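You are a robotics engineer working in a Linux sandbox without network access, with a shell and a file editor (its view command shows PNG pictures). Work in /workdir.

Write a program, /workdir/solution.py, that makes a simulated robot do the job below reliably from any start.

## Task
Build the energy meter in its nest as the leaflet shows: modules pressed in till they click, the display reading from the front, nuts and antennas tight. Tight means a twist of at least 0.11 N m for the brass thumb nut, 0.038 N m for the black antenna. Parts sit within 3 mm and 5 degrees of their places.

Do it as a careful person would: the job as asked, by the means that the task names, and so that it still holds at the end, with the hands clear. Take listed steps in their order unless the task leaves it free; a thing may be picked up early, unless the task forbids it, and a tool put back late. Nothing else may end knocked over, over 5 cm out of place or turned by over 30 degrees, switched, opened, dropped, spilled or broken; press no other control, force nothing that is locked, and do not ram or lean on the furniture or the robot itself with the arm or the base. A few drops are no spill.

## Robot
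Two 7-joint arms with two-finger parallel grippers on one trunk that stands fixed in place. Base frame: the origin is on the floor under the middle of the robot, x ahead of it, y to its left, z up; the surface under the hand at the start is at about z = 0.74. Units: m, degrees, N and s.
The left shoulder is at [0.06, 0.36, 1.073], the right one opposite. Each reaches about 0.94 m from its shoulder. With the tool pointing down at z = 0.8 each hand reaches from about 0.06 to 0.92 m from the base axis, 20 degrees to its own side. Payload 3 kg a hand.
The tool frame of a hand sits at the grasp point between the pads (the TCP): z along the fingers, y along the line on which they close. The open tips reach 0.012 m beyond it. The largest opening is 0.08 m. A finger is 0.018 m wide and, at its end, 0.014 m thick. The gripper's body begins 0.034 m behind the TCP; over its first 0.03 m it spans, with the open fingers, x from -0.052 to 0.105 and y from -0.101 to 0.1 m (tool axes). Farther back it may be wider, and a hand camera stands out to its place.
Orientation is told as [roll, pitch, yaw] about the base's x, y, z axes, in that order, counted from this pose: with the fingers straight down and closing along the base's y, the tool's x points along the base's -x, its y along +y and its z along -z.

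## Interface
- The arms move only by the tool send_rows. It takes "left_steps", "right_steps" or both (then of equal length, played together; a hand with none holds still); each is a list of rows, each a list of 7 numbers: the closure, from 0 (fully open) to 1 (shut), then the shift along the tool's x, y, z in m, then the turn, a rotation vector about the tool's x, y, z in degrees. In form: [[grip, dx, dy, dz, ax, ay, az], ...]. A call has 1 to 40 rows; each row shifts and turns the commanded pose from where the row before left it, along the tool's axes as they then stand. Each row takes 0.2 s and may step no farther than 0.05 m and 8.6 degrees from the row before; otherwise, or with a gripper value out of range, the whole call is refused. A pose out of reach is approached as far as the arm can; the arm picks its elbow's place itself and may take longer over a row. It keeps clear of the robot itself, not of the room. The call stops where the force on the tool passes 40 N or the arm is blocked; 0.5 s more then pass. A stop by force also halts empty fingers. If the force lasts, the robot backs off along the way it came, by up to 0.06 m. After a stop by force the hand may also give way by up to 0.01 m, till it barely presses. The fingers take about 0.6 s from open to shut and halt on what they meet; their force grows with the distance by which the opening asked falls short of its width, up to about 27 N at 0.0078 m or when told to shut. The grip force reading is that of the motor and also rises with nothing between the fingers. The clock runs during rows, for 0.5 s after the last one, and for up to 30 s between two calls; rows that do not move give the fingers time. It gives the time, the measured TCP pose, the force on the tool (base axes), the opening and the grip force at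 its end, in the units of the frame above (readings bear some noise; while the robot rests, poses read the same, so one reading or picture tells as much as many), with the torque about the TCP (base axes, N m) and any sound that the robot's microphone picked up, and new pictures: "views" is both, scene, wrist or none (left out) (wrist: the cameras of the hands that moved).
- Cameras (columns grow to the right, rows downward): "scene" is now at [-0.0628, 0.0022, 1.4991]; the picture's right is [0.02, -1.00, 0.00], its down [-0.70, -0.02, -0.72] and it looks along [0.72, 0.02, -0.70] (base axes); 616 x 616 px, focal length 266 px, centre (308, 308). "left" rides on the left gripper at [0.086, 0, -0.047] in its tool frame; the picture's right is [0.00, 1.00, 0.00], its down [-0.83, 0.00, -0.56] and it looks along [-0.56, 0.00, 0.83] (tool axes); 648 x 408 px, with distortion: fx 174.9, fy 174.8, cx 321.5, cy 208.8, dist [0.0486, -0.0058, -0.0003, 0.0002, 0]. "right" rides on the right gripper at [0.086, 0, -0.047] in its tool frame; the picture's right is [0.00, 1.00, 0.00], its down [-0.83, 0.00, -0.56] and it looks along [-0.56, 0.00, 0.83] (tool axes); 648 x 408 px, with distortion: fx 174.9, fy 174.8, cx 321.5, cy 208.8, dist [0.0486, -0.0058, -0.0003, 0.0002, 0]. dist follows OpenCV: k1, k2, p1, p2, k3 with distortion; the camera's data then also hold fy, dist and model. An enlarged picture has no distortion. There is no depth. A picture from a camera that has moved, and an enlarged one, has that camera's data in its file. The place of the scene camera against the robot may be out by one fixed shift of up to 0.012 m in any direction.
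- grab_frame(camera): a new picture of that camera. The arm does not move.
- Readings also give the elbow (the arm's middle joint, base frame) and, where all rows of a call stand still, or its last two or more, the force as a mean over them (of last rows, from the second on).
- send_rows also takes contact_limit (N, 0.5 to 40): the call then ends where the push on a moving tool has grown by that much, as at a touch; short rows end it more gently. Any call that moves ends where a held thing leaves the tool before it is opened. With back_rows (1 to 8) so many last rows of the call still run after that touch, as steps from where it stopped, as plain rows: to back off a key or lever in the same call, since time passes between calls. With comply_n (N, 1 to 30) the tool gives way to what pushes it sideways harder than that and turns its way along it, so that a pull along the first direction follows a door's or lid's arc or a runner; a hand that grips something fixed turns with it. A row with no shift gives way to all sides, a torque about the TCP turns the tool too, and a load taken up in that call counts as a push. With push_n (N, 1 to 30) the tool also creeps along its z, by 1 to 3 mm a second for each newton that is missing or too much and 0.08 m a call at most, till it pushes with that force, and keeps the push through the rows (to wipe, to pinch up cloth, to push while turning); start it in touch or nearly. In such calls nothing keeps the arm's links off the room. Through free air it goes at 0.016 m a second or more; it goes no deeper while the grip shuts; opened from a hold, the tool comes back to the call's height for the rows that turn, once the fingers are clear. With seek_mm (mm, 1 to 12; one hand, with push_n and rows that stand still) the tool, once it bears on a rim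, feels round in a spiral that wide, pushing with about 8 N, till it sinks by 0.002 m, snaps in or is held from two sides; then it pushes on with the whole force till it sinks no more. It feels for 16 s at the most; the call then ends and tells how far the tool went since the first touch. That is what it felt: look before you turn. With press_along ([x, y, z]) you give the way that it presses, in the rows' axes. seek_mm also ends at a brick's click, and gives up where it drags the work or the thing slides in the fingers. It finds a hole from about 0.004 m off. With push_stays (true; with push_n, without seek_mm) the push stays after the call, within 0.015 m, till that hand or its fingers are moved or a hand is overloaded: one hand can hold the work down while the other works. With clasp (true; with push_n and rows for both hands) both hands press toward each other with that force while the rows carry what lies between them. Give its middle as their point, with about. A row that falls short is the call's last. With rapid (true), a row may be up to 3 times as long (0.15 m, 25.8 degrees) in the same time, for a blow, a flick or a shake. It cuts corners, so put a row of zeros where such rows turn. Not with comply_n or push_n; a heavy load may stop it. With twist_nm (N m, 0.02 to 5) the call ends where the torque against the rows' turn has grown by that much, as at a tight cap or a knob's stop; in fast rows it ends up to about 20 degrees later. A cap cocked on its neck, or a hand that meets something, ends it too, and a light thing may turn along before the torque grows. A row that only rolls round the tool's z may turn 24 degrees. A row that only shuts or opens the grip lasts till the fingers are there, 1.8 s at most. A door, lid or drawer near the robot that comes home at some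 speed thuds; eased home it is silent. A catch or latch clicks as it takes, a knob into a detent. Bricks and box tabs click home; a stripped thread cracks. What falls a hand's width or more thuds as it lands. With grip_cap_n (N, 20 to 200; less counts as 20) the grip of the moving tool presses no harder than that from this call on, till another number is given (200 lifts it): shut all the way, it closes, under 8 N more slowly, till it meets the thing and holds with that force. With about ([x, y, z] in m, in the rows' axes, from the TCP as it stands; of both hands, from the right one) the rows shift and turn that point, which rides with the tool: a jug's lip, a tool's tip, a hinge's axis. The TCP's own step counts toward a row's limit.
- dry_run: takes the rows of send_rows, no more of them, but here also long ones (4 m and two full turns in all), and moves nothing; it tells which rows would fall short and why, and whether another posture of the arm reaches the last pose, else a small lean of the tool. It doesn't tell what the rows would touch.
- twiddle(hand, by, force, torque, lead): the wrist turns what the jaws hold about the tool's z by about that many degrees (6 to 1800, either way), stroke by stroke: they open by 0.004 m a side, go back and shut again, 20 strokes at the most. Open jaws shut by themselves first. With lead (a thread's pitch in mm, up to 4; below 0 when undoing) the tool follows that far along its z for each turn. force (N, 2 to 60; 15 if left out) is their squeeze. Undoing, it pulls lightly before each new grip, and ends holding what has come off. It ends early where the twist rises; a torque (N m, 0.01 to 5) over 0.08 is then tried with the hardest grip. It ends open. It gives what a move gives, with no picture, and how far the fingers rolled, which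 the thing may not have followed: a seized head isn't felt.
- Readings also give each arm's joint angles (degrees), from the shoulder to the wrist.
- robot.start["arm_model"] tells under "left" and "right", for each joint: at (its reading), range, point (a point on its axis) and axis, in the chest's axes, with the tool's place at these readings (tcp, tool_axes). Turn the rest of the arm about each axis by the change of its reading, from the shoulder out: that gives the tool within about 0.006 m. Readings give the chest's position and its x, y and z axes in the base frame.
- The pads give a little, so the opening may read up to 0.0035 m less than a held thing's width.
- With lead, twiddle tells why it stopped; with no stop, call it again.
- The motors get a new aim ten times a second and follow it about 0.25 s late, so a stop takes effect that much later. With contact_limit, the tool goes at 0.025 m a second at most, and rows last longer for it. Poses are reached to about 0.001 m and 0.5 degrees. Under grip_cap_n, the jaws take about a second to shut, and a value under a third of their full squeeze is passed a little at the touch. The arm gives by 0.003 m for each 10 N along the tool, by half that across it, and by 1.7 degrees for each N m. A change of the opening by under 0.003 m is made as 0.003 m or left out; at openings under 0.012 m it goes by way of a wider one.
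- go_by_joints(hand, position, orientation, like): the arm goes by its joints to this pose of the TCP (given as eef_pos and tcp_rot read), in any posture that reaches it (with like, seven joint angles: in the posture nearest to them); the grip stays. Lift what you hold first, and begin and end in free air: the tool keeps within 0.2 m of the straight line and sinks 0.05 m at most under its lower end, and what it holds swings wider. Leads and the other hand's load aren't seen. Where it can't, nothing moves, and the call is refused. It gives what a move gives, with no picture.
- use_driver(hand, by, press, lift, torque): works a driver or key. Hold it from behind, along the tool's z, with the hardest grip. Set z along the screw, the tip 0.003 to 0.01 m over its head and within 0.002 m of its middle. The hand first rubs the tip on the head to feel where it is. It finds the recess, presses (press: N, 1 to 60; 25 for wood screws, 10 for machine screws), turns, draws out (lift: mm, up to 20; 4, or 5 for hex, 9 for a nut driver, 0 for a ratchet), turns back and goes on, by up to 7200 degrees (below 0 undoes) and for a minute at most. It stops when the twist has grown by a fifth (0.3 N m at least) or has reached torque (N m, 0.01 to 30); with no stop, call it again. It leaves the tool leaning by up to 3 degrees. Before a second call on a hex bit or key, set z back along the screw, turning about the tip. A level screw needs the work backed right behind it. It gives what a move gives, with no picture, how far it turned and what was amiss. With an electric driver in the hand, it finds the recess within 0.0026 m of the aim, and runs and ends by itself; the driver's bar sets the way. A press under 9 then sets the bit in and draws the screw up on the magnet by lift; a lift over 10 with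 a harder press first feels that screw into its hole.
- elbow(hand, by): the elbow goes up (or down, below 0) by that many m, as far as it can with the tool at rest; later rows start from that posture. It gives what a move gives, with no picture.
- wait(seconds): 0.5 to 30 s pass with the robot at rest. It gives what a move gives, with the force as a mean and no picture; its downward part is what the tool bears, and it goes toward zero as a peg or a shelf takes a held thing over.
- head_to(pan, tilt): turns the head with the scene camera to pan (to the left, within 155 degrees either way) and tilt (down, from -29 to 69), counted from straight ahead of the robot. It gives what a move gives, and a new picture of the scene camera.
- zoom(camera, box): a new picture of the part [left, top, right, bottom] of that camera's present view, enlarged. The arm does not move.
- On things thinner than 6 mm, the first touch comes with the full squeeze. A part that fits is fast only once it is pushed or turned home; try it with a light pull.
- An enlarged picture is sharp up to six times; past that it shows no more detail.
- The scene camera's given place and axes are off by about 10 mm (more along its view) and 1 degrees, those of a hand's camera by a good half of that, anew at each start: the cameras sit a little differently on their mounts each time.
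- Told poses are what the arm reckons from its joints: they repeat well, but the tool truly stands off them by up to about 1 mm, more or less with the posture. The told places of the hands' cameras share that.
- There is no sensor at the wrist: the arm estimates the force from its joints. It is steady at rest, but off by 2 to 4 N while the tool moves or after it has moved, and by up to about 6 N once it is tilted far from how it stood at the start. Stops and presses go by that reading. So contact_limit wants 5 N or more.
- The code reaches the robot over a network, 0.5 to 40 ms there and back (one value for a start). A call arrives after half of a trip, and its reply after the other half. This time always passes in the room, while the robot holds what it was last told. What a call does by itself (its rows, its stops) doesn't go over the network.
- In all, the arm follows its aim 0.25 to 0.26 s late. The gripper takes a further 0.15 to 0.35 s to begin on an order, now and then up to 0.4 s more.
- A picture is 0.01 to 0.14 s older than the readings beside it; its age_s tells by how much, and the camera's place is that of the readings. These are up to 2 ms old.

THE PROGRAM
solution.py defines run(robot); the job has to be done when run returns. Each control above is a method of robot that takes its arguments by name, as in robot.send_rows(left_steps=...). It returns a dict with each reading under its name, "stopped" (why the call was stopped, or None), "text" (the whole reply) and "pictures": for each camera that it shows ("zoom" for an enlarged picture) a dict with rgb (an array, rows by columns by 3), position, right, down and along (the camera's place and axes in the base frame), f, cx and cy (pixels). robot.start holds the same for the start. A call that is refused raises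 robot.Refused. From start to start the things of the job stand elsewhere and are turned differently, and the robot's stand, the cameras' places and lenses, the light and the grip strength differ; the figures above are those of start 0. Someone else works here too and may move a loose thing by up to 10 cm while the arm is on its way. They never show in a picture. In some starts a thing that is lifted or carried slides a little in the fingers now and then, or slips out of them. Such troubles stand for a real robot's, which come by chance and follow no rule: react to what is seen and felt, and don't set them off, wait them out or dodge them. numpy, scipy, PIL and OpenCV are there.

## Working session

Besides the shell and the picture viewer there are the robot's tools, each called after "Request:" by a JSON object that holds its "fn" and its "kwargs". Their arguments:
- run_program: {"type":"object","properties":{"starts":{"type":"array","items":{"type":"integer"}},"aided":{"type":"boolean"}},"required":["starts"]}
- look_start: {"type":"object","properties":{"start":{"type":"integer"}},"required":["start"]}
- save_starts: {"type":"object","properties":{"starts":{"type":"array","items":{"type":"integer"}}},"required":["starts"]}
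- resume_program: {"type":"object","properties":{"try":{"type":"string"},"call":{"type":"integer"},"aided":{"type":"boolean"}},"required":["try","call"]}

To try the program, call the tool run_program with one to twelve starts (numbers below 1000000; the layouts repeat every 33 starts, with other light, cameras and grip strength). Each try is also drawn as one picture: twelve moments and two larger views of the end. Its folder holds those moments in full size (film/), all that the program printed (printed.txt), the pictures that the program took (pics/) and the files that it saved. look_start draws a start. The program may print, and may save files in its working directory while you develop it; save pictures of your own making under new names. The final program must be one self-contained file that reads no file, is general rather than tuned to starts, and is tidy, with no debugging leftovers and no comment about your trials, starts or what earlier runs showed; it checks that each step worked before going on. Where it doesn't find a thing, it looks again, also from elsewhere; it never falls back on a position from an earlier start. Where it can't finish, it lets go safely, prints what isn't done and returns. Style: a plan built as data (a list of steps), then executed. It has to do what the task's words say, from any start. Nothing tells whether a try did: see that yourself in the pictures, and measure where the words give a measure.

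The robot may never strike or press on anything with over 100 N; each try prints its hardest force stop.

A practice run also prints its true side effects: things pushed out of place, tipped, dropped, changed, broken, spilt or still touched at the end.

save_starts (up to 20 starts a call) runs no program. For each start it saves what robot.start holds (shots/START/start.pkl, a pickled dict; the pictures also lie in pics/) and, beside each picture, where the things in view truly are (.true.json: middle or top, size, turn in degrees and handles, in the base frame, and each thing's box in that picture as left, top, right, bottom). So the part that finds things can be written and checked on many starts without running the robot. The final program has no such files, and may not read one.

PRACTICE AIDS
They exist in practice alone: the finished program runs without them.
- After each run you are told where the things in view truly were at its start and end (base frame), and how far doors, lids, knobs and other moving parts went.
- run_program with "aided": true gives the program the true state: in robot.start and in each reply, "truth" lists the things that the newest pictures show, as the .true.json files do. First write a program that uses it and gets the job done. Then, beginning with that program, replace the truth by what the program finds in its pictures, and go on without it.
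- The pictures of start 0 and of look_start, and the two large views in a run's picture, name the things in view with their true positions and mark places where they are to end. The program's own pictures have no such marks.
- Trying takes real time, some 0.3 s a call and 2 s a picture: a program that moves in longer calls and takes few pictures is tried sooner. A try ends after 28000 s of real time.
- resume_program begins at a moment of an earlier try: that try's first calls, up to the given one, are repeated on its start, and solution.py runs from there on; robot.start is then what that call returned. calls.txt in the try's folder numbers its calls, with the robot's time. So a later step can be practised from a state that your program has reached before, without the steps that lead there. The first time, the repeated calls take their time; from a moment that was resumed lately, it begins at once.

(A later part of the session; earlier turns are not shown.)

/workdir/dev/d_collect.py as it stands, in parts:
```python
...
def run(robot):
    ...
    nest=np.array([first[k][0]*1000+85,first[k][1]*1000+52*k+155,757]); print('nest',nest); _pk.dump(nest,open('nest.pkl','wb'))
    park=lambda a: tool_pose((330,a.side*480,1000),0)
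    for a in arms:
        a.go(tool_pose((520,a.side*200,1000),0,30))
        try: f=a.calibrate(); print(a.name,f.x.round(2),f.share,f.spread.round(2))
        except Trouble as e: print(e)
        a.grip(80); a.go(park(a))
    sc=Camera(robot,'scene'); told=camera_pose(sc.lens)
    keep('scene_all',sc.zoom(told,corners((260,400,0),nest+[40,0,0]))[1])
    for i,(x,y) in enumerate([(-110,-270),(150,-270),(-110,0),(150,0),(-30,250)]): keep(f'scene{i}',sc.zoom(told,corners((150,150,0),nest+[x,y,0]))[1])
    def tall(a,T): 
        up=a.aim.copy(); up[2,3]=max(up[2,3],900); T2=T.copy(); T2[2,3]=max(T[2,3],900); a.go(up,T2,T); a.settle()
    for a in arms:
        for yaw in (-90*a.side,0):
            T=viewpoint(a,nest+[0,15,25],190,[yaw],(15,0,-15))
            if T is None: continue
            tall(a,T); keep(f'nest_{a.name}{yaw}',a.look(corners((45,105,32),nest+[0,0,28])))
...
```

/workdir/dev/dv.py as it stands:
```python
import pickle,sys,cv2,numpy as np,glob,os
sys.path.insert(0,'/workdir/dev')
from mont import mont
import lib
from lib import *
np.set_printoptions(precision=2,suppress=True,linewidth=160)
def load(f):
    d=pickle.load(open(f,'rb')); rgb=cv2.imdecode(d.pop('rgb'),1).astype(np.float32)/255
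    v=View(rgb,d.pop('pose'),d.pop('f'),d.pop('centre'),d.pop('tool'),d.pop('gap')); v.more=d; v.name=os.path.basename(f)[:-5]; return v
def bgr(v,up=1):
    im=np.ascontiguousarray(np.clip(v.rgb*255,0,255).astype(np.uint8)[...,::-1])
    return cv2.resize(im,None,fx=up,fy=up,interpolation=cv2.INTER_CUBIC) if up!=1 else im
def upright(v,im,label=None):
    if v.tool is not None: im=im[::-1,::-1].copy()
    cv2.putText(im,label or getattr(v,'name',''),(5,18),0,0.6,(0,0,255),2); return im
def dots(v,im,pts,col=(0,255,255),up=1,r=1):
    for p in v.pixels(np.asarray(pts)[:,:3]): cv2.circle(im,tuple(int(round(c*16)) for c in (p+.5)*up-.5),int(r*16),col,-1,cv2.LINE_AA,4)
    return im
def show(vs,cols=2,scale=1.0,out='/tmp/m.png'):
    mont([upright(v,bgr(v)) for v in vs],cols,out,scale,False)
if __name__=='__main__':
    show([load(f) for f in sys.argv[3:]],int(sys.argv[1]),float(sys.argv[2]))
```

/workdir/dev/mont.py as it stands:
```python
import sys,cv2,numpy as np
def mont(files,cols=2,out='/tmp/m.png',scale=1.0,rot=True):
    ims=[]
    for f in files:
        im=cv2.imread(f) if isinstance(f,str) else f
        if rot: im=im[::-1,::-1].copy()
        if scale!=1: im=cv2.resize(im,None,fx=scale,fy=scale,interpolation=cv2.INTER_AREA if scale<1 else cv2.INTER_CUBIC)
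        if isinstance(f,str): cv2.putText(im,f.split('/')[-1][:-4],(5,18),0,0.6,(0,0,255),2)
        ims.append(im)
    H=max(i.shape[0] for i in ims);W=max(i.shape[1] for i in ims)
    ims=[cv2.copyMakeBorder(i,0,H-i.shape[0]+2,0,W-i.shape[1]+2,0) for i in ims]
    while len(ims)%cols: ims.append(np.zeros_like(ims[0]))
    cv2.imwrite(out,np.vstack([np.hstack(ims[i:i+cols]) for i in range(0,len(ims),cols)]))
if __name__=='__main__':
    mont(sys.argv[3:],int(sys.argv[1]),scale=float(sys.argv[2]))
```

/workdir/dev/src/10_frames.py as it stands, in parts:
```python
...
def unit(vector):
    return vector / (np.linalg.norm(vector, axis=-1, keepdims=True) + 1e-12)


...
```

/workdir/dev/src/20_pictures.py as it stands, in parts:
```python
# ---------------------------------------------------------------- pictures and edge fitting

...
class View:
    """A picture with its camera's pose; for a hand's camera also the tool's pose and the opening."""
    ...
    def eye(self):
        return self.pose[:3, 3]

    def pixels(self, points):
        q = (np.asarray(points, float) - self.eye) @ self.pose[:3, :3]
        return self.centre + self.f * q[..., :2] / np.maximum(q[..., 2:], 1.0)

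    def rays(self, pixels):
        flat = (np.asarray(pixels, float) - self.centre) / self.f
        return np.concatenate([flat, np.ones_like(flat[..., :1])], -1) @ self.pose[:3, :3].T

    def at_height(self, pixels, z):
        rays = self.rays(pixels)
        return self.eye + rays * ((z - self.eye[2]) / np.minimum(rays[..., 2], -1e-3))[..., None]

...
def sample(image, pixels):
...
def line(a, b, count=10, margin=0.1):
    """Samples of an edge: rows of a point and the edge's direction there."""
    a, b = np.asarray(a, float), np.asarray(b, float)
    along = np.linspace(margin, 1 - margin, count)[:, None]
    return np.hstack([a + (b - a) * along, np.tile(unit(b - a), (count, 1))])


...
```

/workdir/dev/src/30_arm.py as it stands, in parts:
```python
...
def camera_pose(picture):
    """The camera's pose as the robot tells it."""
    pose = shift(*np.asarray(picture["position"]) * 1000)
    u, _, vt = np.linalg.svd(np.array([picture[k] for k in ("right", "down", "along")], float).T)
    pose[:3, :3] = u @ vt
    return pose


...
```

View /tmp/m1.png

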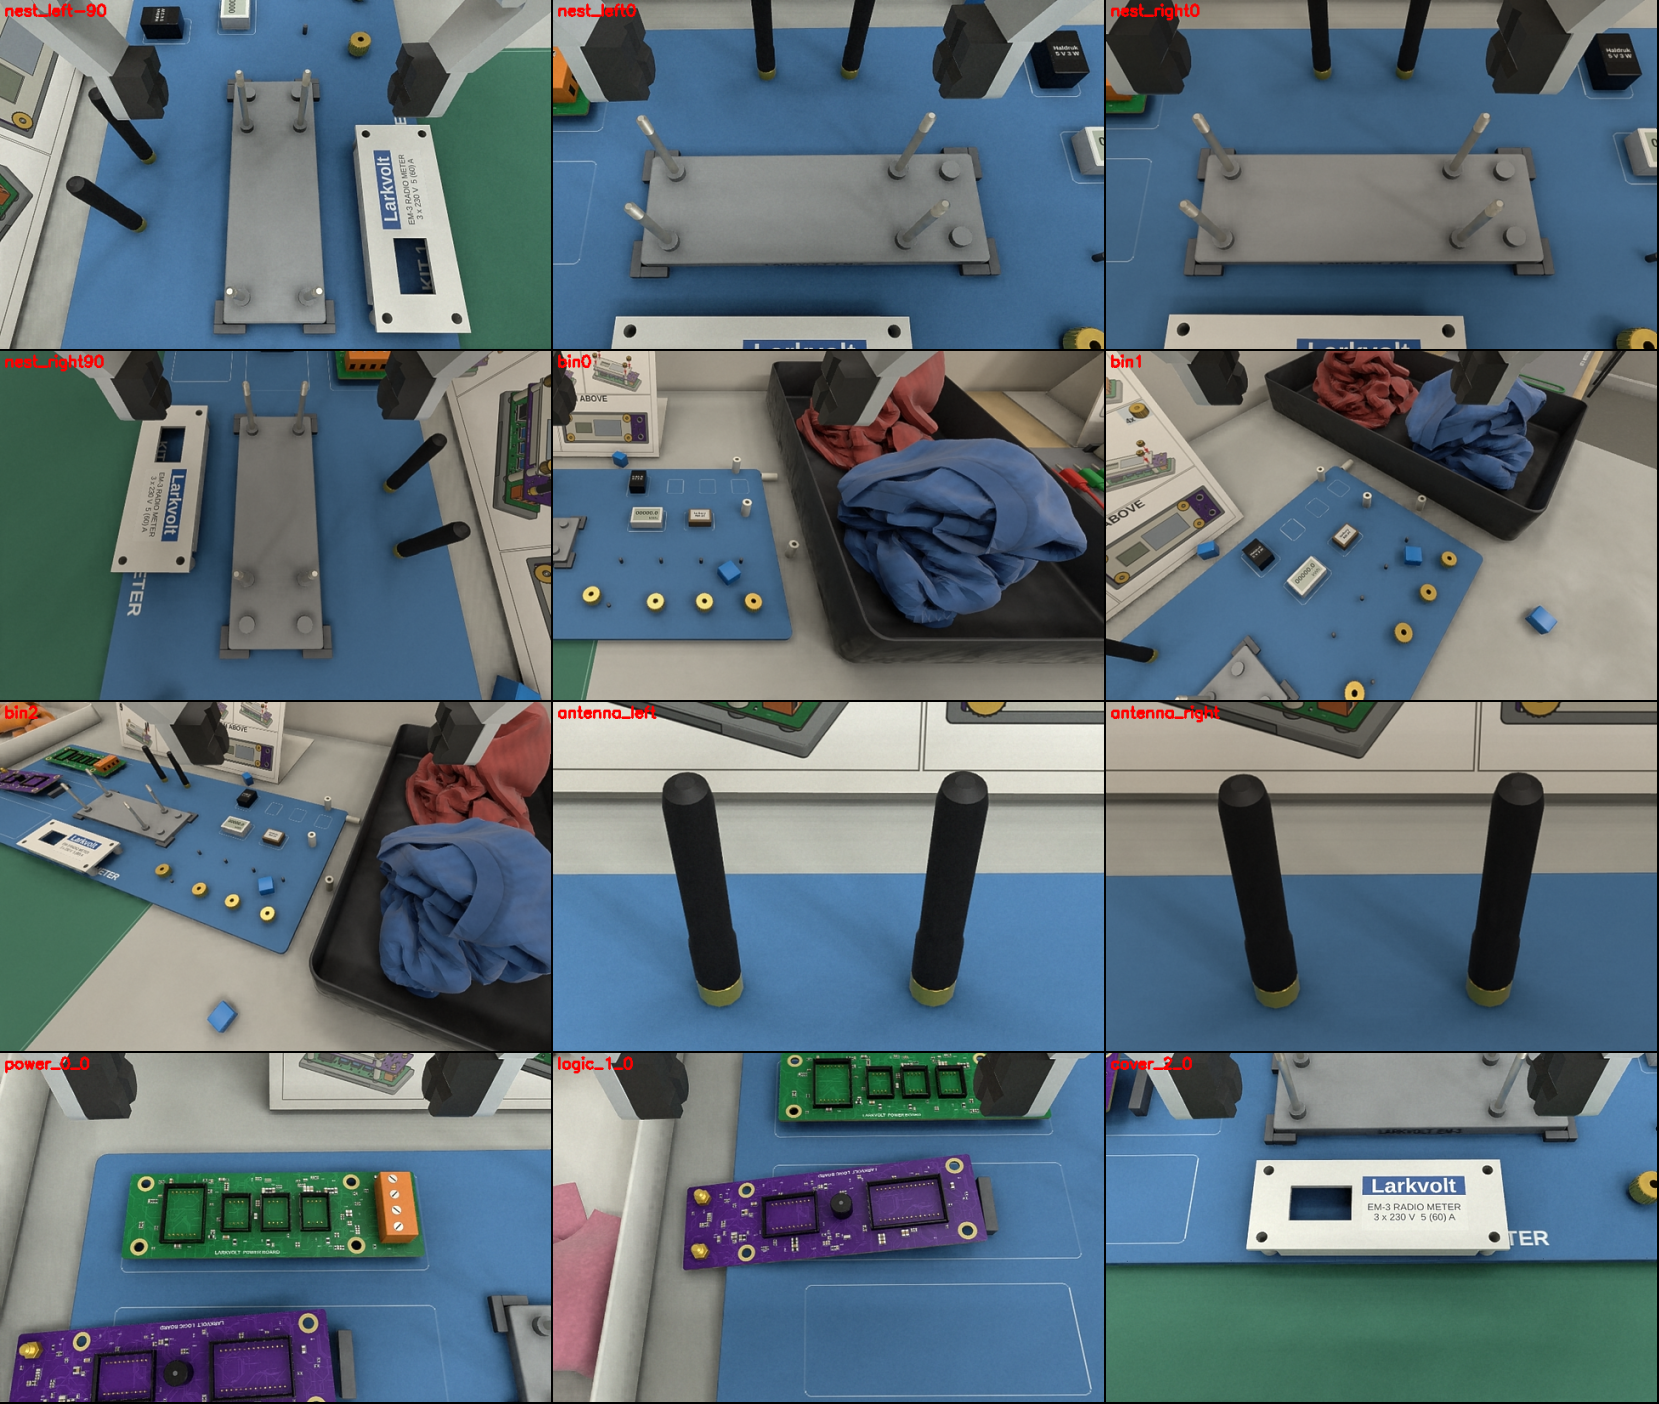

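View /tmp/m.png

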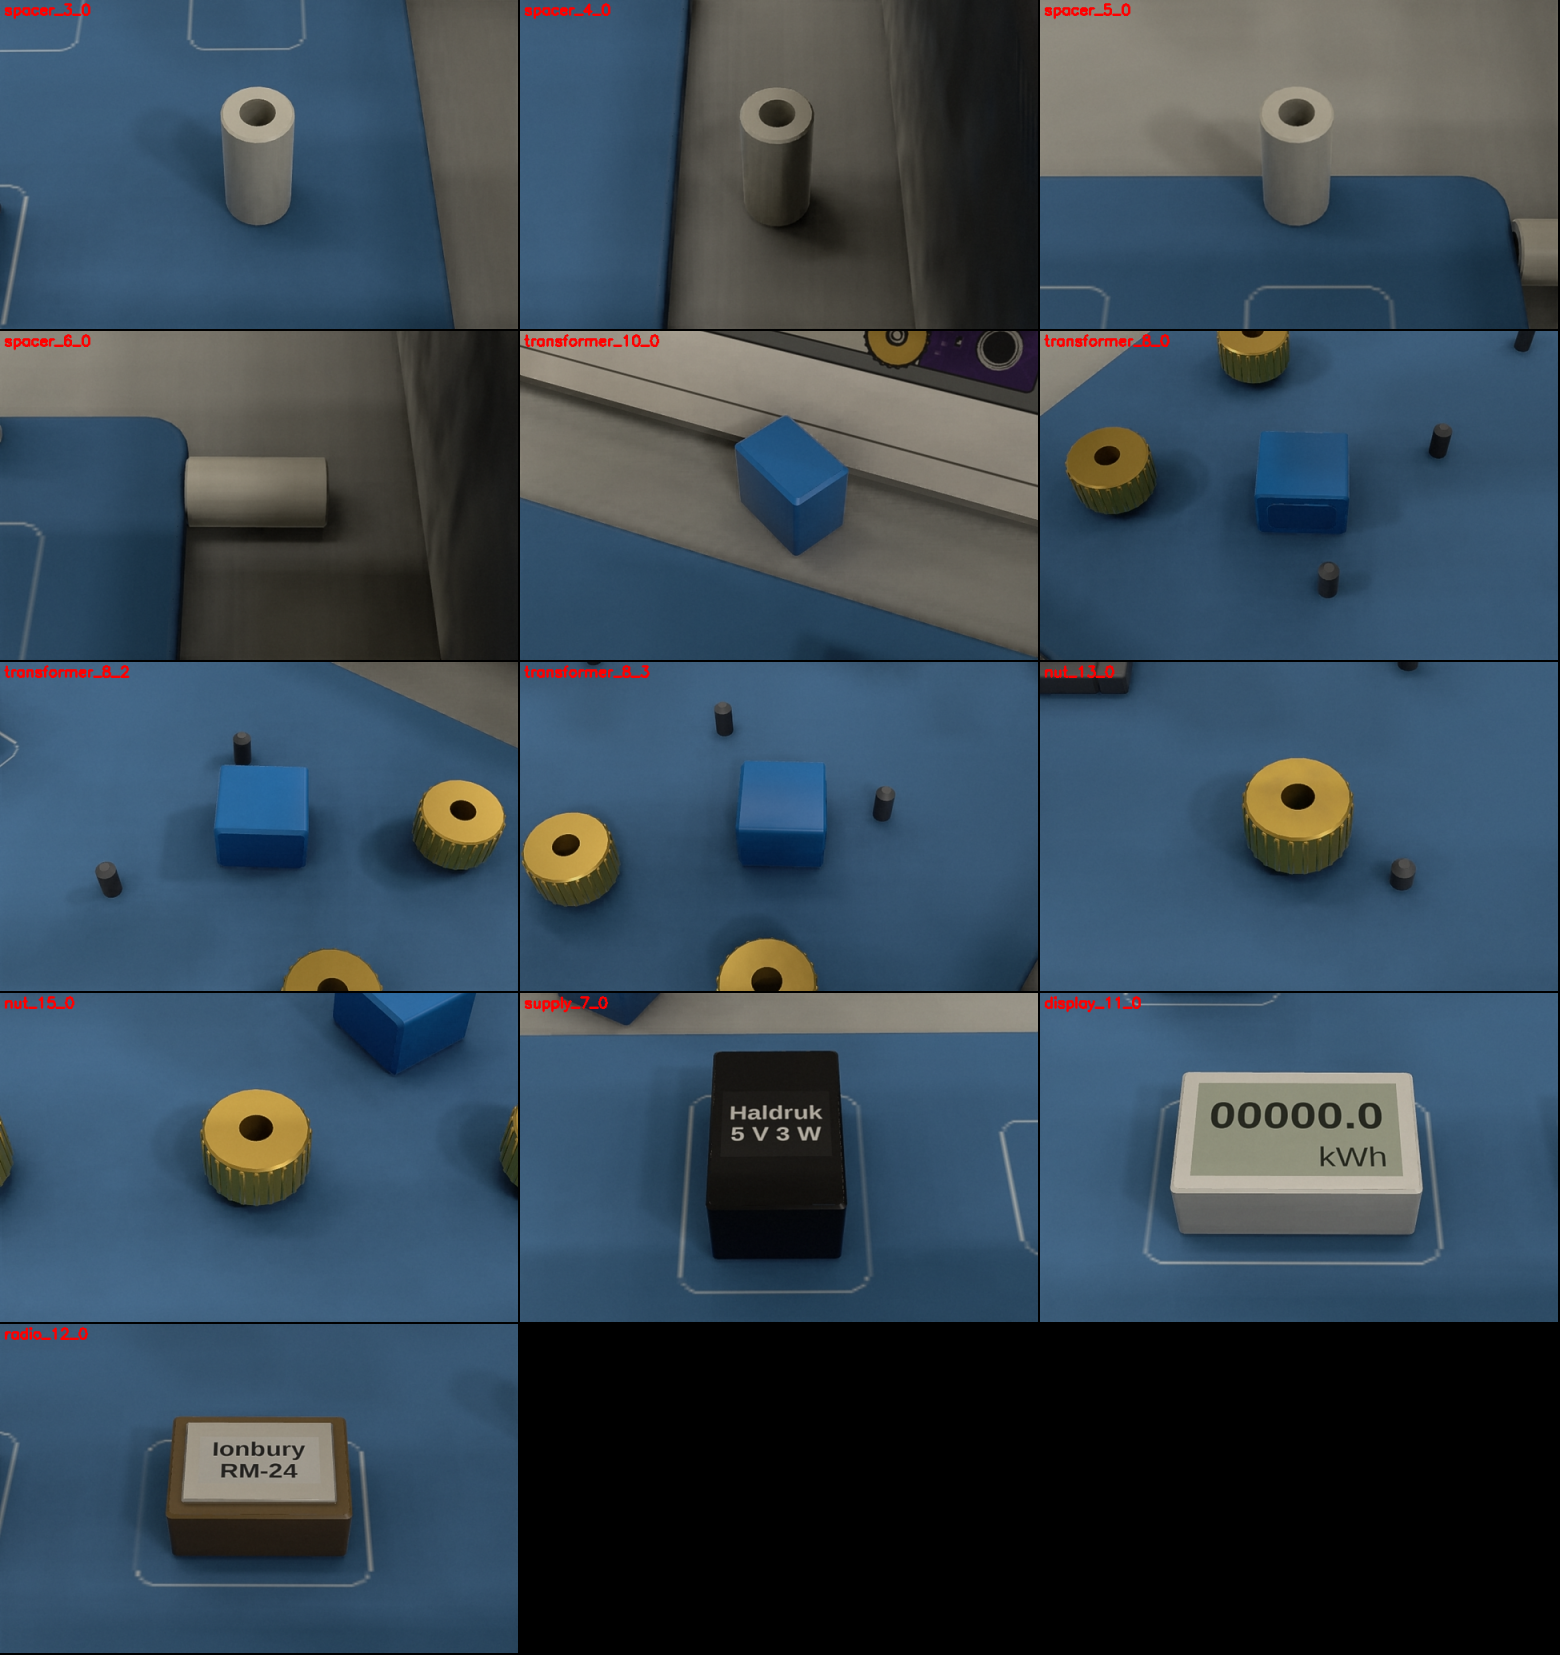

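```bash
cd /workdir/dev; cat > lay.py <<'EOF'
import json,numpy as np,pickle
def layout(n):
    t=json.load(open(f'/workdir/shots/{n}/pics/000_scene.true.json'))
    t=t if isinstance(t,list) else t.get('things',t)
    return t
def nest_of(truth):
    nuts=[t['centre'] for t in truth if 'nut' in t['name'] and t['yaw']==-90]
    first=[t['centre'] for t in truth if 'nut' in t['name']]
    k=[i for i,c in enumerate(first) if c in nuts][0]
    return np.array([first[k][0]*1000+85,first[k][1]*1000+52*k+155,757]).round()
if __name__=='__main__':
  for n in range(20):
    t=layout(n)
    try: c=nest_of(t)
    except Exception as e: print(n,'?',len(t)); c=np.array([645,-10,757])
    s=f'{n} nest {c[0]:.0f},{c[1]:.0f}: '
    for a in t:
        p=np.array(a['centre'])*1000-[c[0],c[1],0]; nm=a['name'].split(); k={'spacer':'S','transformer':'T','nut':'N','cover':'C'}.get(nm[-1],nm[0][:3])
        if a['yaw']==-90 and a['tilt']==0: continue
        s+=f"{k}({p[0]:.0f},{p[1]:.0f},{p[2]-740:.0f}"+(f" y{a['yaw']:.0f}" if k not in 'SN' or a['tilt'] else '')+(f" t{a['tilt']}" if a['tilt'] else '')+') '
    print(s)
EOF
python3 lay.py
```

```text
0 nest 645,-10: pur(-46,222,20 y33 t4) C(-140,10,13 y59 t3) S(-172,-201,12) S(190,-275,12) S(29,-342,20) S(69,-321,20) T(136,44,15 y16 t90) T(-100,-365,9 y-119 t180) T(-10,-276,15 y115 t90) dis(29,-166,14 y-54) 
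1 nest 645,140: gre(-146,35,14 y-142 t4) pur(-76,252,19 y-27 t5) C(-199,-139,9 y99) S(155,-36,12) S(29,-310,20) S(-197,-250,12) S(-8,-197,20) T(126,-73,15 y-98 t90) T(109,-306,15 y-105 t90) T(210,-288,7 y61 t90) dis(33,-173,14 y81) N(-98,-192,14) 
2 nest 695,-10: pur(-91,255,14 y-32) C(-151,52,13 y46 t3) S(-266,-248,12) S(21,-291,20) S(-41,-166,20) S(167,-281,12) T(-45,-298,15 y-56 t90) T(-73,-365,7 y-49 t90) T(-11,-343,15 y-96 t90) bro(52,-247,14 y115) 
3 nest 645,90: gre(91,281,25 y-93) C(-130,117,13 y139 t4) S(190,-291,12) S(-249,-285,12) S(172,-334,12) S(5,-348,20) T(-51,-223,15 y104 t90) T(-11,-304,15 y-177 t90) T(137,-286,15 y10 t90) bro(46,-269,14 y162) 
4 nest 645,90: gre(-41,169,22 y-2 t11) pur(-62,248,20 y1 t11) C(-175,66,13 y-172 t4) S(-19,-340,20) S(161,-188,12) S(193,-254,12) S(171,-303,12) bla(81,-174,16 y176) T(89,-323,15 y-107 t90) T(-33,-179,15 y61 t90) T(232,-253,7 y-9 t90) 
5 nest 645,40: C(-176,199,13 y38 t3) S(115,-84,20) S(92,-254,20) S(96,-211,20) S(5,-278,20) bla(103,-146,16 y9) T(152,-83,11 y0 t104) T(227,-269,7 y85 t90) T(155,-167,7 y172 t90) 
6 nest 695,40: gre(-122,266,16 y47) pur(90,241,23 y-115) C(-132,-17,13 y113 t3) S(-190,-163,12) S(-257,-312,12) S(151,-7,12) S(172,-303,12) T(102,-130,15 y166 t90) T(6,-231,15 y1 t90) T(132,-85,15 y17 t90) bro(48,-243,14 y-52) N(-65,-213,14) 
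7 nest 645,140: gre(45,251,25 y94 t7) pur(-113,285,14 y-54) C(-198,10,9 y107) S(168,-361,12) S(-228,-245,12) S(-229,-163,12) S(136,-344,20) T(-109,-357,13 y-90 t110) T(113,-126,15 y-105 t90) T(205,-254,7 y60 t90) N(-71,-210,14) 
8 nest 645,40: pur(-3,290,21 y93 t7) S(47,-317,20) S(-14,-368,12) S(134,-311,20) S(124,-362,6 y179 t90) T(-48,-288,15 y126 t90) T(-195,-317,7 y75 t90) T(161,-127,9 y-31 t180) N(-77,-137,14) 
9 nest 645,40: gre(69,246,25 y54) pur(-107,260,14 y-84) C(-140,24,13 y83 t4) S(258,-230,12) S(118,-362,6 y-1 t90) S(222,-326,12) S(119,-274,20) T(216,-209,7 y-154 t90) T(-150,-284,7 y-32 t90) T(33,-294,15 y114 t90) N(-102,-148,14) 
10 nest 645,40: C(-155,25,13 y-57 t3) S(21,-338,20) S(-110,-342,20) S(-42,-330,20) S(-66,-360,12) T(259,-300,7 y45 t90) T(155,5,10 y35 t90) T(160,-47,9 y-4) dis(21,-190,14 y35) 
11 nest 645,-10: gre(85,203,25 y82) pur(-168,32,6 y-87) C(-135,222,13 y-171 t4) S(132,-115,20) S(154,97,12) S(209,-253,12) S(116,-330,20) bla(107,-176,16 y104) T(-130,-162,11 y167 t95) T(113,-67,15 y-56 t90) T(38,-360,12 y-90 t106) 
12 nest 695,-10: pur(-154,270,11 y-111 t5) C(-133,116,13 y3 t4) S(-183,-323,12) S(98,-81,20) S(160,-137,12) S(87,-296,20) T(-7,-246,15 y-136 t90) T(243,-306,7 y-21 t90) T(135,-314,15 y7 t90) bro(47,-244,14 y16) 
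13 nest 695,-60: gre(44,250,25 y-154) pur(-135,238,12 y94 t10) C(-158,15,13 y152 t4) S(20,-333,20) S(-263,-251,12) S(110,-362,6 y0 t90) S(126,-311,20) T(105,-83,15 y-77 t90) T(243,-217,7 y43 t90) T(153,-254,10 y-14 t62) bro(25,-246,14 y85) 
14 nest 695,90: gre(41,281,23 y-128 t6) pur(-128,-16,13 y95 t11) C(-260,99,9 y147) S(-163,-208,12) S(16,-310,20) S(-54,-368,12) S(88,-234,20) T(157,-56,7 y-59 t90) T(118,-201,15 y153 t90) T(104,-122,15 y93 t90) dis(17,-170,14 y-2) bro(21,-251,14 y85) 
15 nest 695,-10: pur(-47,259,21 y19 t5) C(-197,60,9 y97) S(118,-334,20) S(125,-61,20) S(-205,-318,12) S(49,-362,12) T(38,-312,15 y28 t90) T(-201,-203,7 y150 t90) T(176,-269,7 y-28 t90) dis(18,-166,14 y75) 
16 nest 645,40: pur(-151,51,12 y0 t4) C(-218,218,9 y65) S(180,-272,12) S(72,-252,20) S(153,-112,6 y88 t90) S(129,-340,20) T(-7,-365,7 y-171 t90) T(-202,-169,7 y173 t90) T(53,-327,15 y-169 t90) dis(18,-173,14 y112) N(-103,-200,14) 
17 nest 645,40: C(-152,273,13 y1 t4) S(20,-322,20) S(154,-110,6 y-97 t90) S(-275,-243,12) S(-247,-184,12) T(247,-242,7 y-142 t90) T(-11,-171,15 y136 t90) T(129,-268,15 y175 t90) N(-73,-270,14) 
18 nest 695,90: gre(93,246,25 y-92) C(-137,193,13 y179 t4) S(110,70,20) S(200,-308,12) S(-5,-230,20) S(210,-245,12) T(156,-227,9 y-1) T(-28,-337,15 y-171 t90) T(-156,-182,7 y39 t90) N(-69,-271,14) 
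19 nest 645,-10: C(-103,255,17 y-104) S(115,-130,20) S(94,-240,20) S(219,-223,12) S(128,-213,20) T(-150,-180,7 y-148 t90) T(146,-296,13 y0 t78) T(-24,-369,7 y-168 t90) N(-71,-142,14) 
```

```bash
cd /workdir/dev; cat > /tmp/a.py <<'EOF'
from dv import *
vs=[load(f'../runs/008_start8/{n}.view') for n in ('bin0','bin1','bin2','scene_all')]
ims=[]
for v in vs:
    im=(np.clip(bgr(v,1.4)/255.,0,1)**0.55*255).astype(np.uint8)
    if v.tool is not None: im=im[::-1,::-1].copy()
    for x in range(0,im.shape[1],70): cv2.line(im,(x,0),(x,6),(0,0,255)); cv2.putText(im,str(x),(x,18),0,0.35,(0,0,255))
    for y in range(0,im.shape[0],70): cv2.line(im,(0,y),(6,y),(0,0,255)); cv2.putText(im,str(y),(8,y+4),0,0.35,(0,0,255))
    ims.append(im)
mont(ims[:3],2,rot=False)
EOF
PYTHONPATH=. python3 /tmp/a.py
```

```text
Traceback (most recent call last):
  File "/tmp/a.py", line 1, in <module>
    from dv import *
  File "/workdir/dev/dv.py", line 1, in <module>
    import pickle,sys,cv2,numpy as np,glob,os
ModuleNotFoundError: No module named 'cv2'
```

View /tmp/m.png

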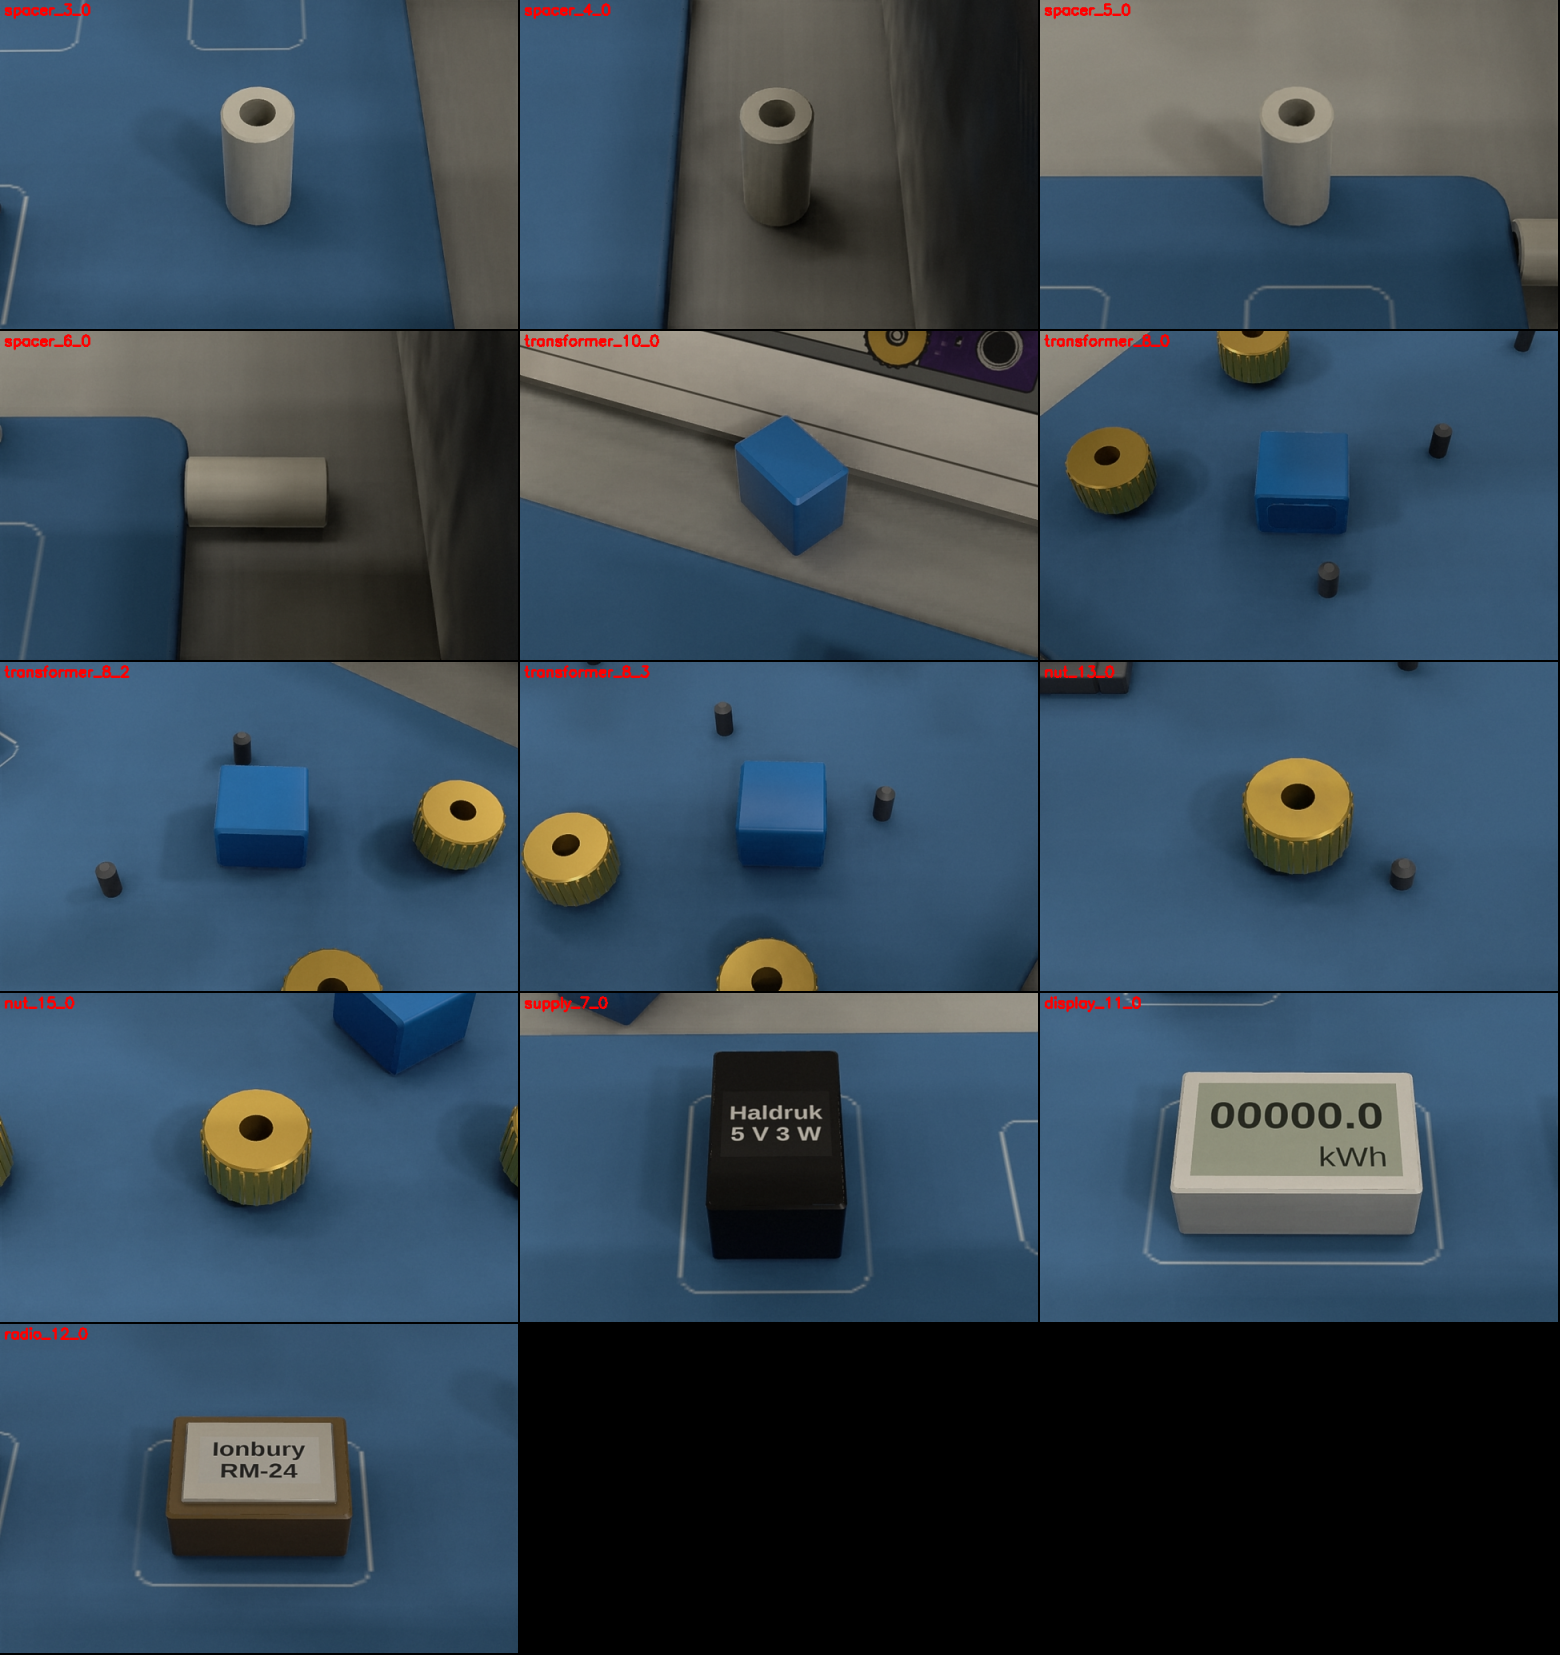

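```bash
cd /workdir/dev; echo $PYTHONPATH; cat > /workdir/dev/p <<'EOF'
#!/bin/bash
cd /workdir/dev; PYTHONPATH=$PYTHONPATH:/workdir/dev exec python3 "$@"
EOF
chmod +x p; ./p /tmp/a.py
```

```text
(no output)
```

View /tmp/m.png

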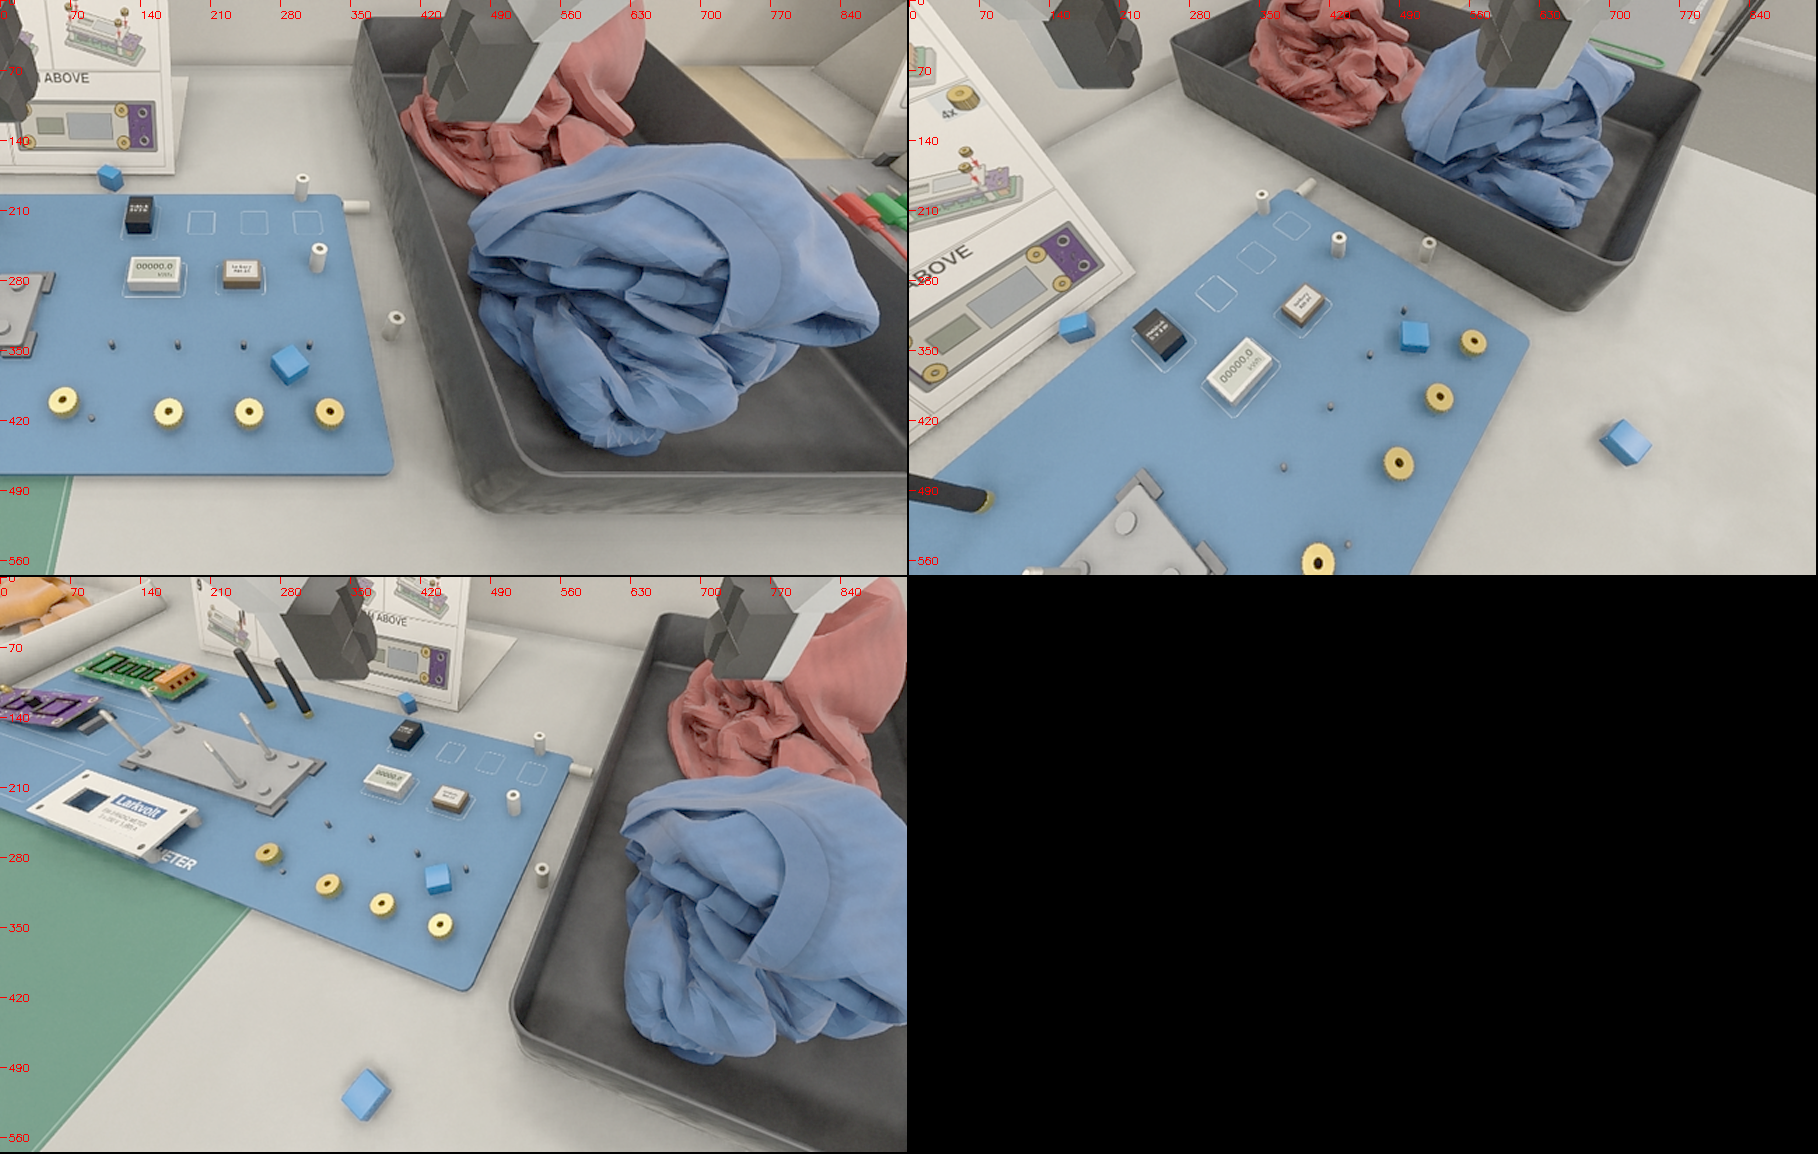

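```bash
cd /workdir/dev; cat > /tmp/a.py <<'EOF'
from dv import *
vs=[load(f'../runs/008_start8/{n}.view') for n in ('bin0','bin1','bin2','scene_all')]
N=np.array([645,40,0])
def px(i,x,y):
    x-= 909 if i==1 else 0; y-=577 if i==2 else 0
    h,w=vs[i].rgb.shape[:2]; return np.array([w-1-((x+.5)/1.4-.5),h-1-((y+.5)/1.4-.5)])
for z in (800,810,820,830,840,850):
    print(z,[ (vs[i].at_height(px(i,x,y),z)-N)[:2].round() for i,x,y in [(0,357,18),(0,512,420),(1,1173,38),(1,1617,260),(2,660,617),(2,513,990),(0,555,473),(0,900,474),(2,530,1038),(2,820,1150),(1,1634,262),(1,1700,92)]])
print('base',[ (vs[i].at_height(px(i,x,y),740)-N)[:2].round() for i,x,y in [(0,358,120),(0,467,490),(1,1182,97),(1,1567,310),(0,520,514),(0,900,517)]])
print('mat',[ (vs[i].at_height(px(i,x,y),748)-N)[:2].round() for i,x,y in [(0,340,196),(0,394,465),(0,380,473),(0,10,195),(1,1529,340)]])
print('leaflet',[ (vs[i].at_height(px(i,x,y),740)-N)[:2].round() for i,x,y in [(0,174,174),(1,1134,272),(2,460,711),(2,517,638),(0,188,78),(0,250,65)]])
def tri(*a):
    A=np.zeros((3,3));b=np.zeros(3)
    for i,x,y in a:
        d=unit(vs[i].rays(px(i,x,y))); P=np.eye(3)-np.outer(d,d); A+=P; b+=P@vs[i].eye
    return np.linalg.solve(A,b)-N
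print('blue left corner',tri((0,470,232),(1,1403,117),(2,621,828)))
print('blue collar end',tri((0,717,333),(2,745,962)))
print('blue collar top',tri((0,652,192),(2,750,812)))
print('blue tip',tri((0,878,330),(1,1632,75)))
for v in vs: print(v.eye-N)
EOF
./p /tmp/a.py; cat > /tmp/b.py <<'EOF'
from dv import *
from lay import *
import json
ims=[]
for n in range(20):
    im=cv2.imread(f'/workdir/shots/{n}/pics/000_scene.png'); s=pickle.load(open(f'/workdir/shots/{n}/start.pkl','rb'))
    p=s['pictures']['scene']; v=View(p['rgb']/255.,camera_pose(p),p['f'],np.array([p['cx'],p['cy']])-.5)
    N=nest_of(layout(n))
    X,Y=np.meshgrid(np.arange(450,-420,-3.),np.arange(650,-700,-3.),indexing='ij')
    o=sample(im.astype(np.float32),v.pixels(np.stack([X+N[0],Y+N[1],X*0+745],-1))).astype(np.uint8); cv2.putText(o,str(n),(5,18),0,.6,(0,0,255),2); ims.append(o)
mont(ims,4,rot=False)
EOF
./p /tmp/b.py
```

```text
800 [array([ 392., -396.]), array([-110., -403.]), array([ 384., -415.]), array([-139., -413.]), array([ 377., -391.]), array([-121., -389.]), array([-138., -415.]), array([-139., -593.]), array([-142., -407.]), array([-139., -557.]), array([-149., -419.]), array([-145., -702.])]
810 [array([ 368., -390.]), array([-114., -397.]), array([ 366., -404.]), array([-136., -402.]), array([ 355., -393.]), array([-124., -390.]), array([-141., -409.]), array([-142., -580.]), array([-143., -408.]), array([-141., -552.]), array([-146., -408.]), array([-143., -680.])]
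820 [array([ 345., -384.]), array([-118., -391.]), array([ 348., -393.]), array([-134., -391.]), array([ 333., -394.]), array([-126., -392.]), array([-144., -402.]), array([-145., -566.]), array([-145., -409.]), array([-143., -547.]), array([-143., -396.]), array([-140., -658.])]
830 [array([ 321., -379.]), array([-122., -385.]), array([ 330., -382.]), array([-131., -380.]), array([ 311., -396.]), array([-128., -394.]), array([-147., -396.]), array([-148., -553.]), array([-146., -410.]), array([-144., -542.]), array([-140., -385.]), array([-138., -635.])]
840 [array([ 297., -373.]), array([-126., -379.]), array([ 312., -371.]), array([-129., -369.]), array([ 290., -397.]), array([-131., -395.]), array([-150., -390.]), array([-151., -540.]), array([-148., -411.]), array([-146., -537.]), array([-138., -374.]), array([-135., -613.])]
850 [array([ 274., -368.]), array([-131., -374.]), array([ 294., -360.]), array([-127., -358.]), array([ 268., -399.]), array([-133., -397.]), array([-154., -383.]), array([-154., -527.]), array([-150., -412.]), array([-148., -532.]), array([-135., -363.]), array([-132., -591.])]
base [array([ 271., -390.]), array([-130., -394.]), array([ 357., -389.]), array([-135., -397.]), array([-143., -422.]), array([-145., -651.])]
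mat [array([ 134., -349.]), array([-117., -349.]), array([-122., -340.]), array([135., -37.]), array([-119., -345.])]
leaflet [array([ 176., -188.]), array([ 176., -188.]), array([ 177., -190.]), array([ 367., -189.]), array([ 363., -191.]), array([ 395., -269.])]
blue left corner [  40.63 -424.87  805.64]
blue collar end [ -77.94 -504.41  840.75]
blue collar top [   0.37 -493.03  869.79]
blue tip [ -80.5  -581.76  848.51]
[-218.46 -250.41 1058.75]
[ -77.7  -131.64 1057.46]
[-182.95 -430.99 1057.46]
[-703.2  -50.5 1507.5]
```

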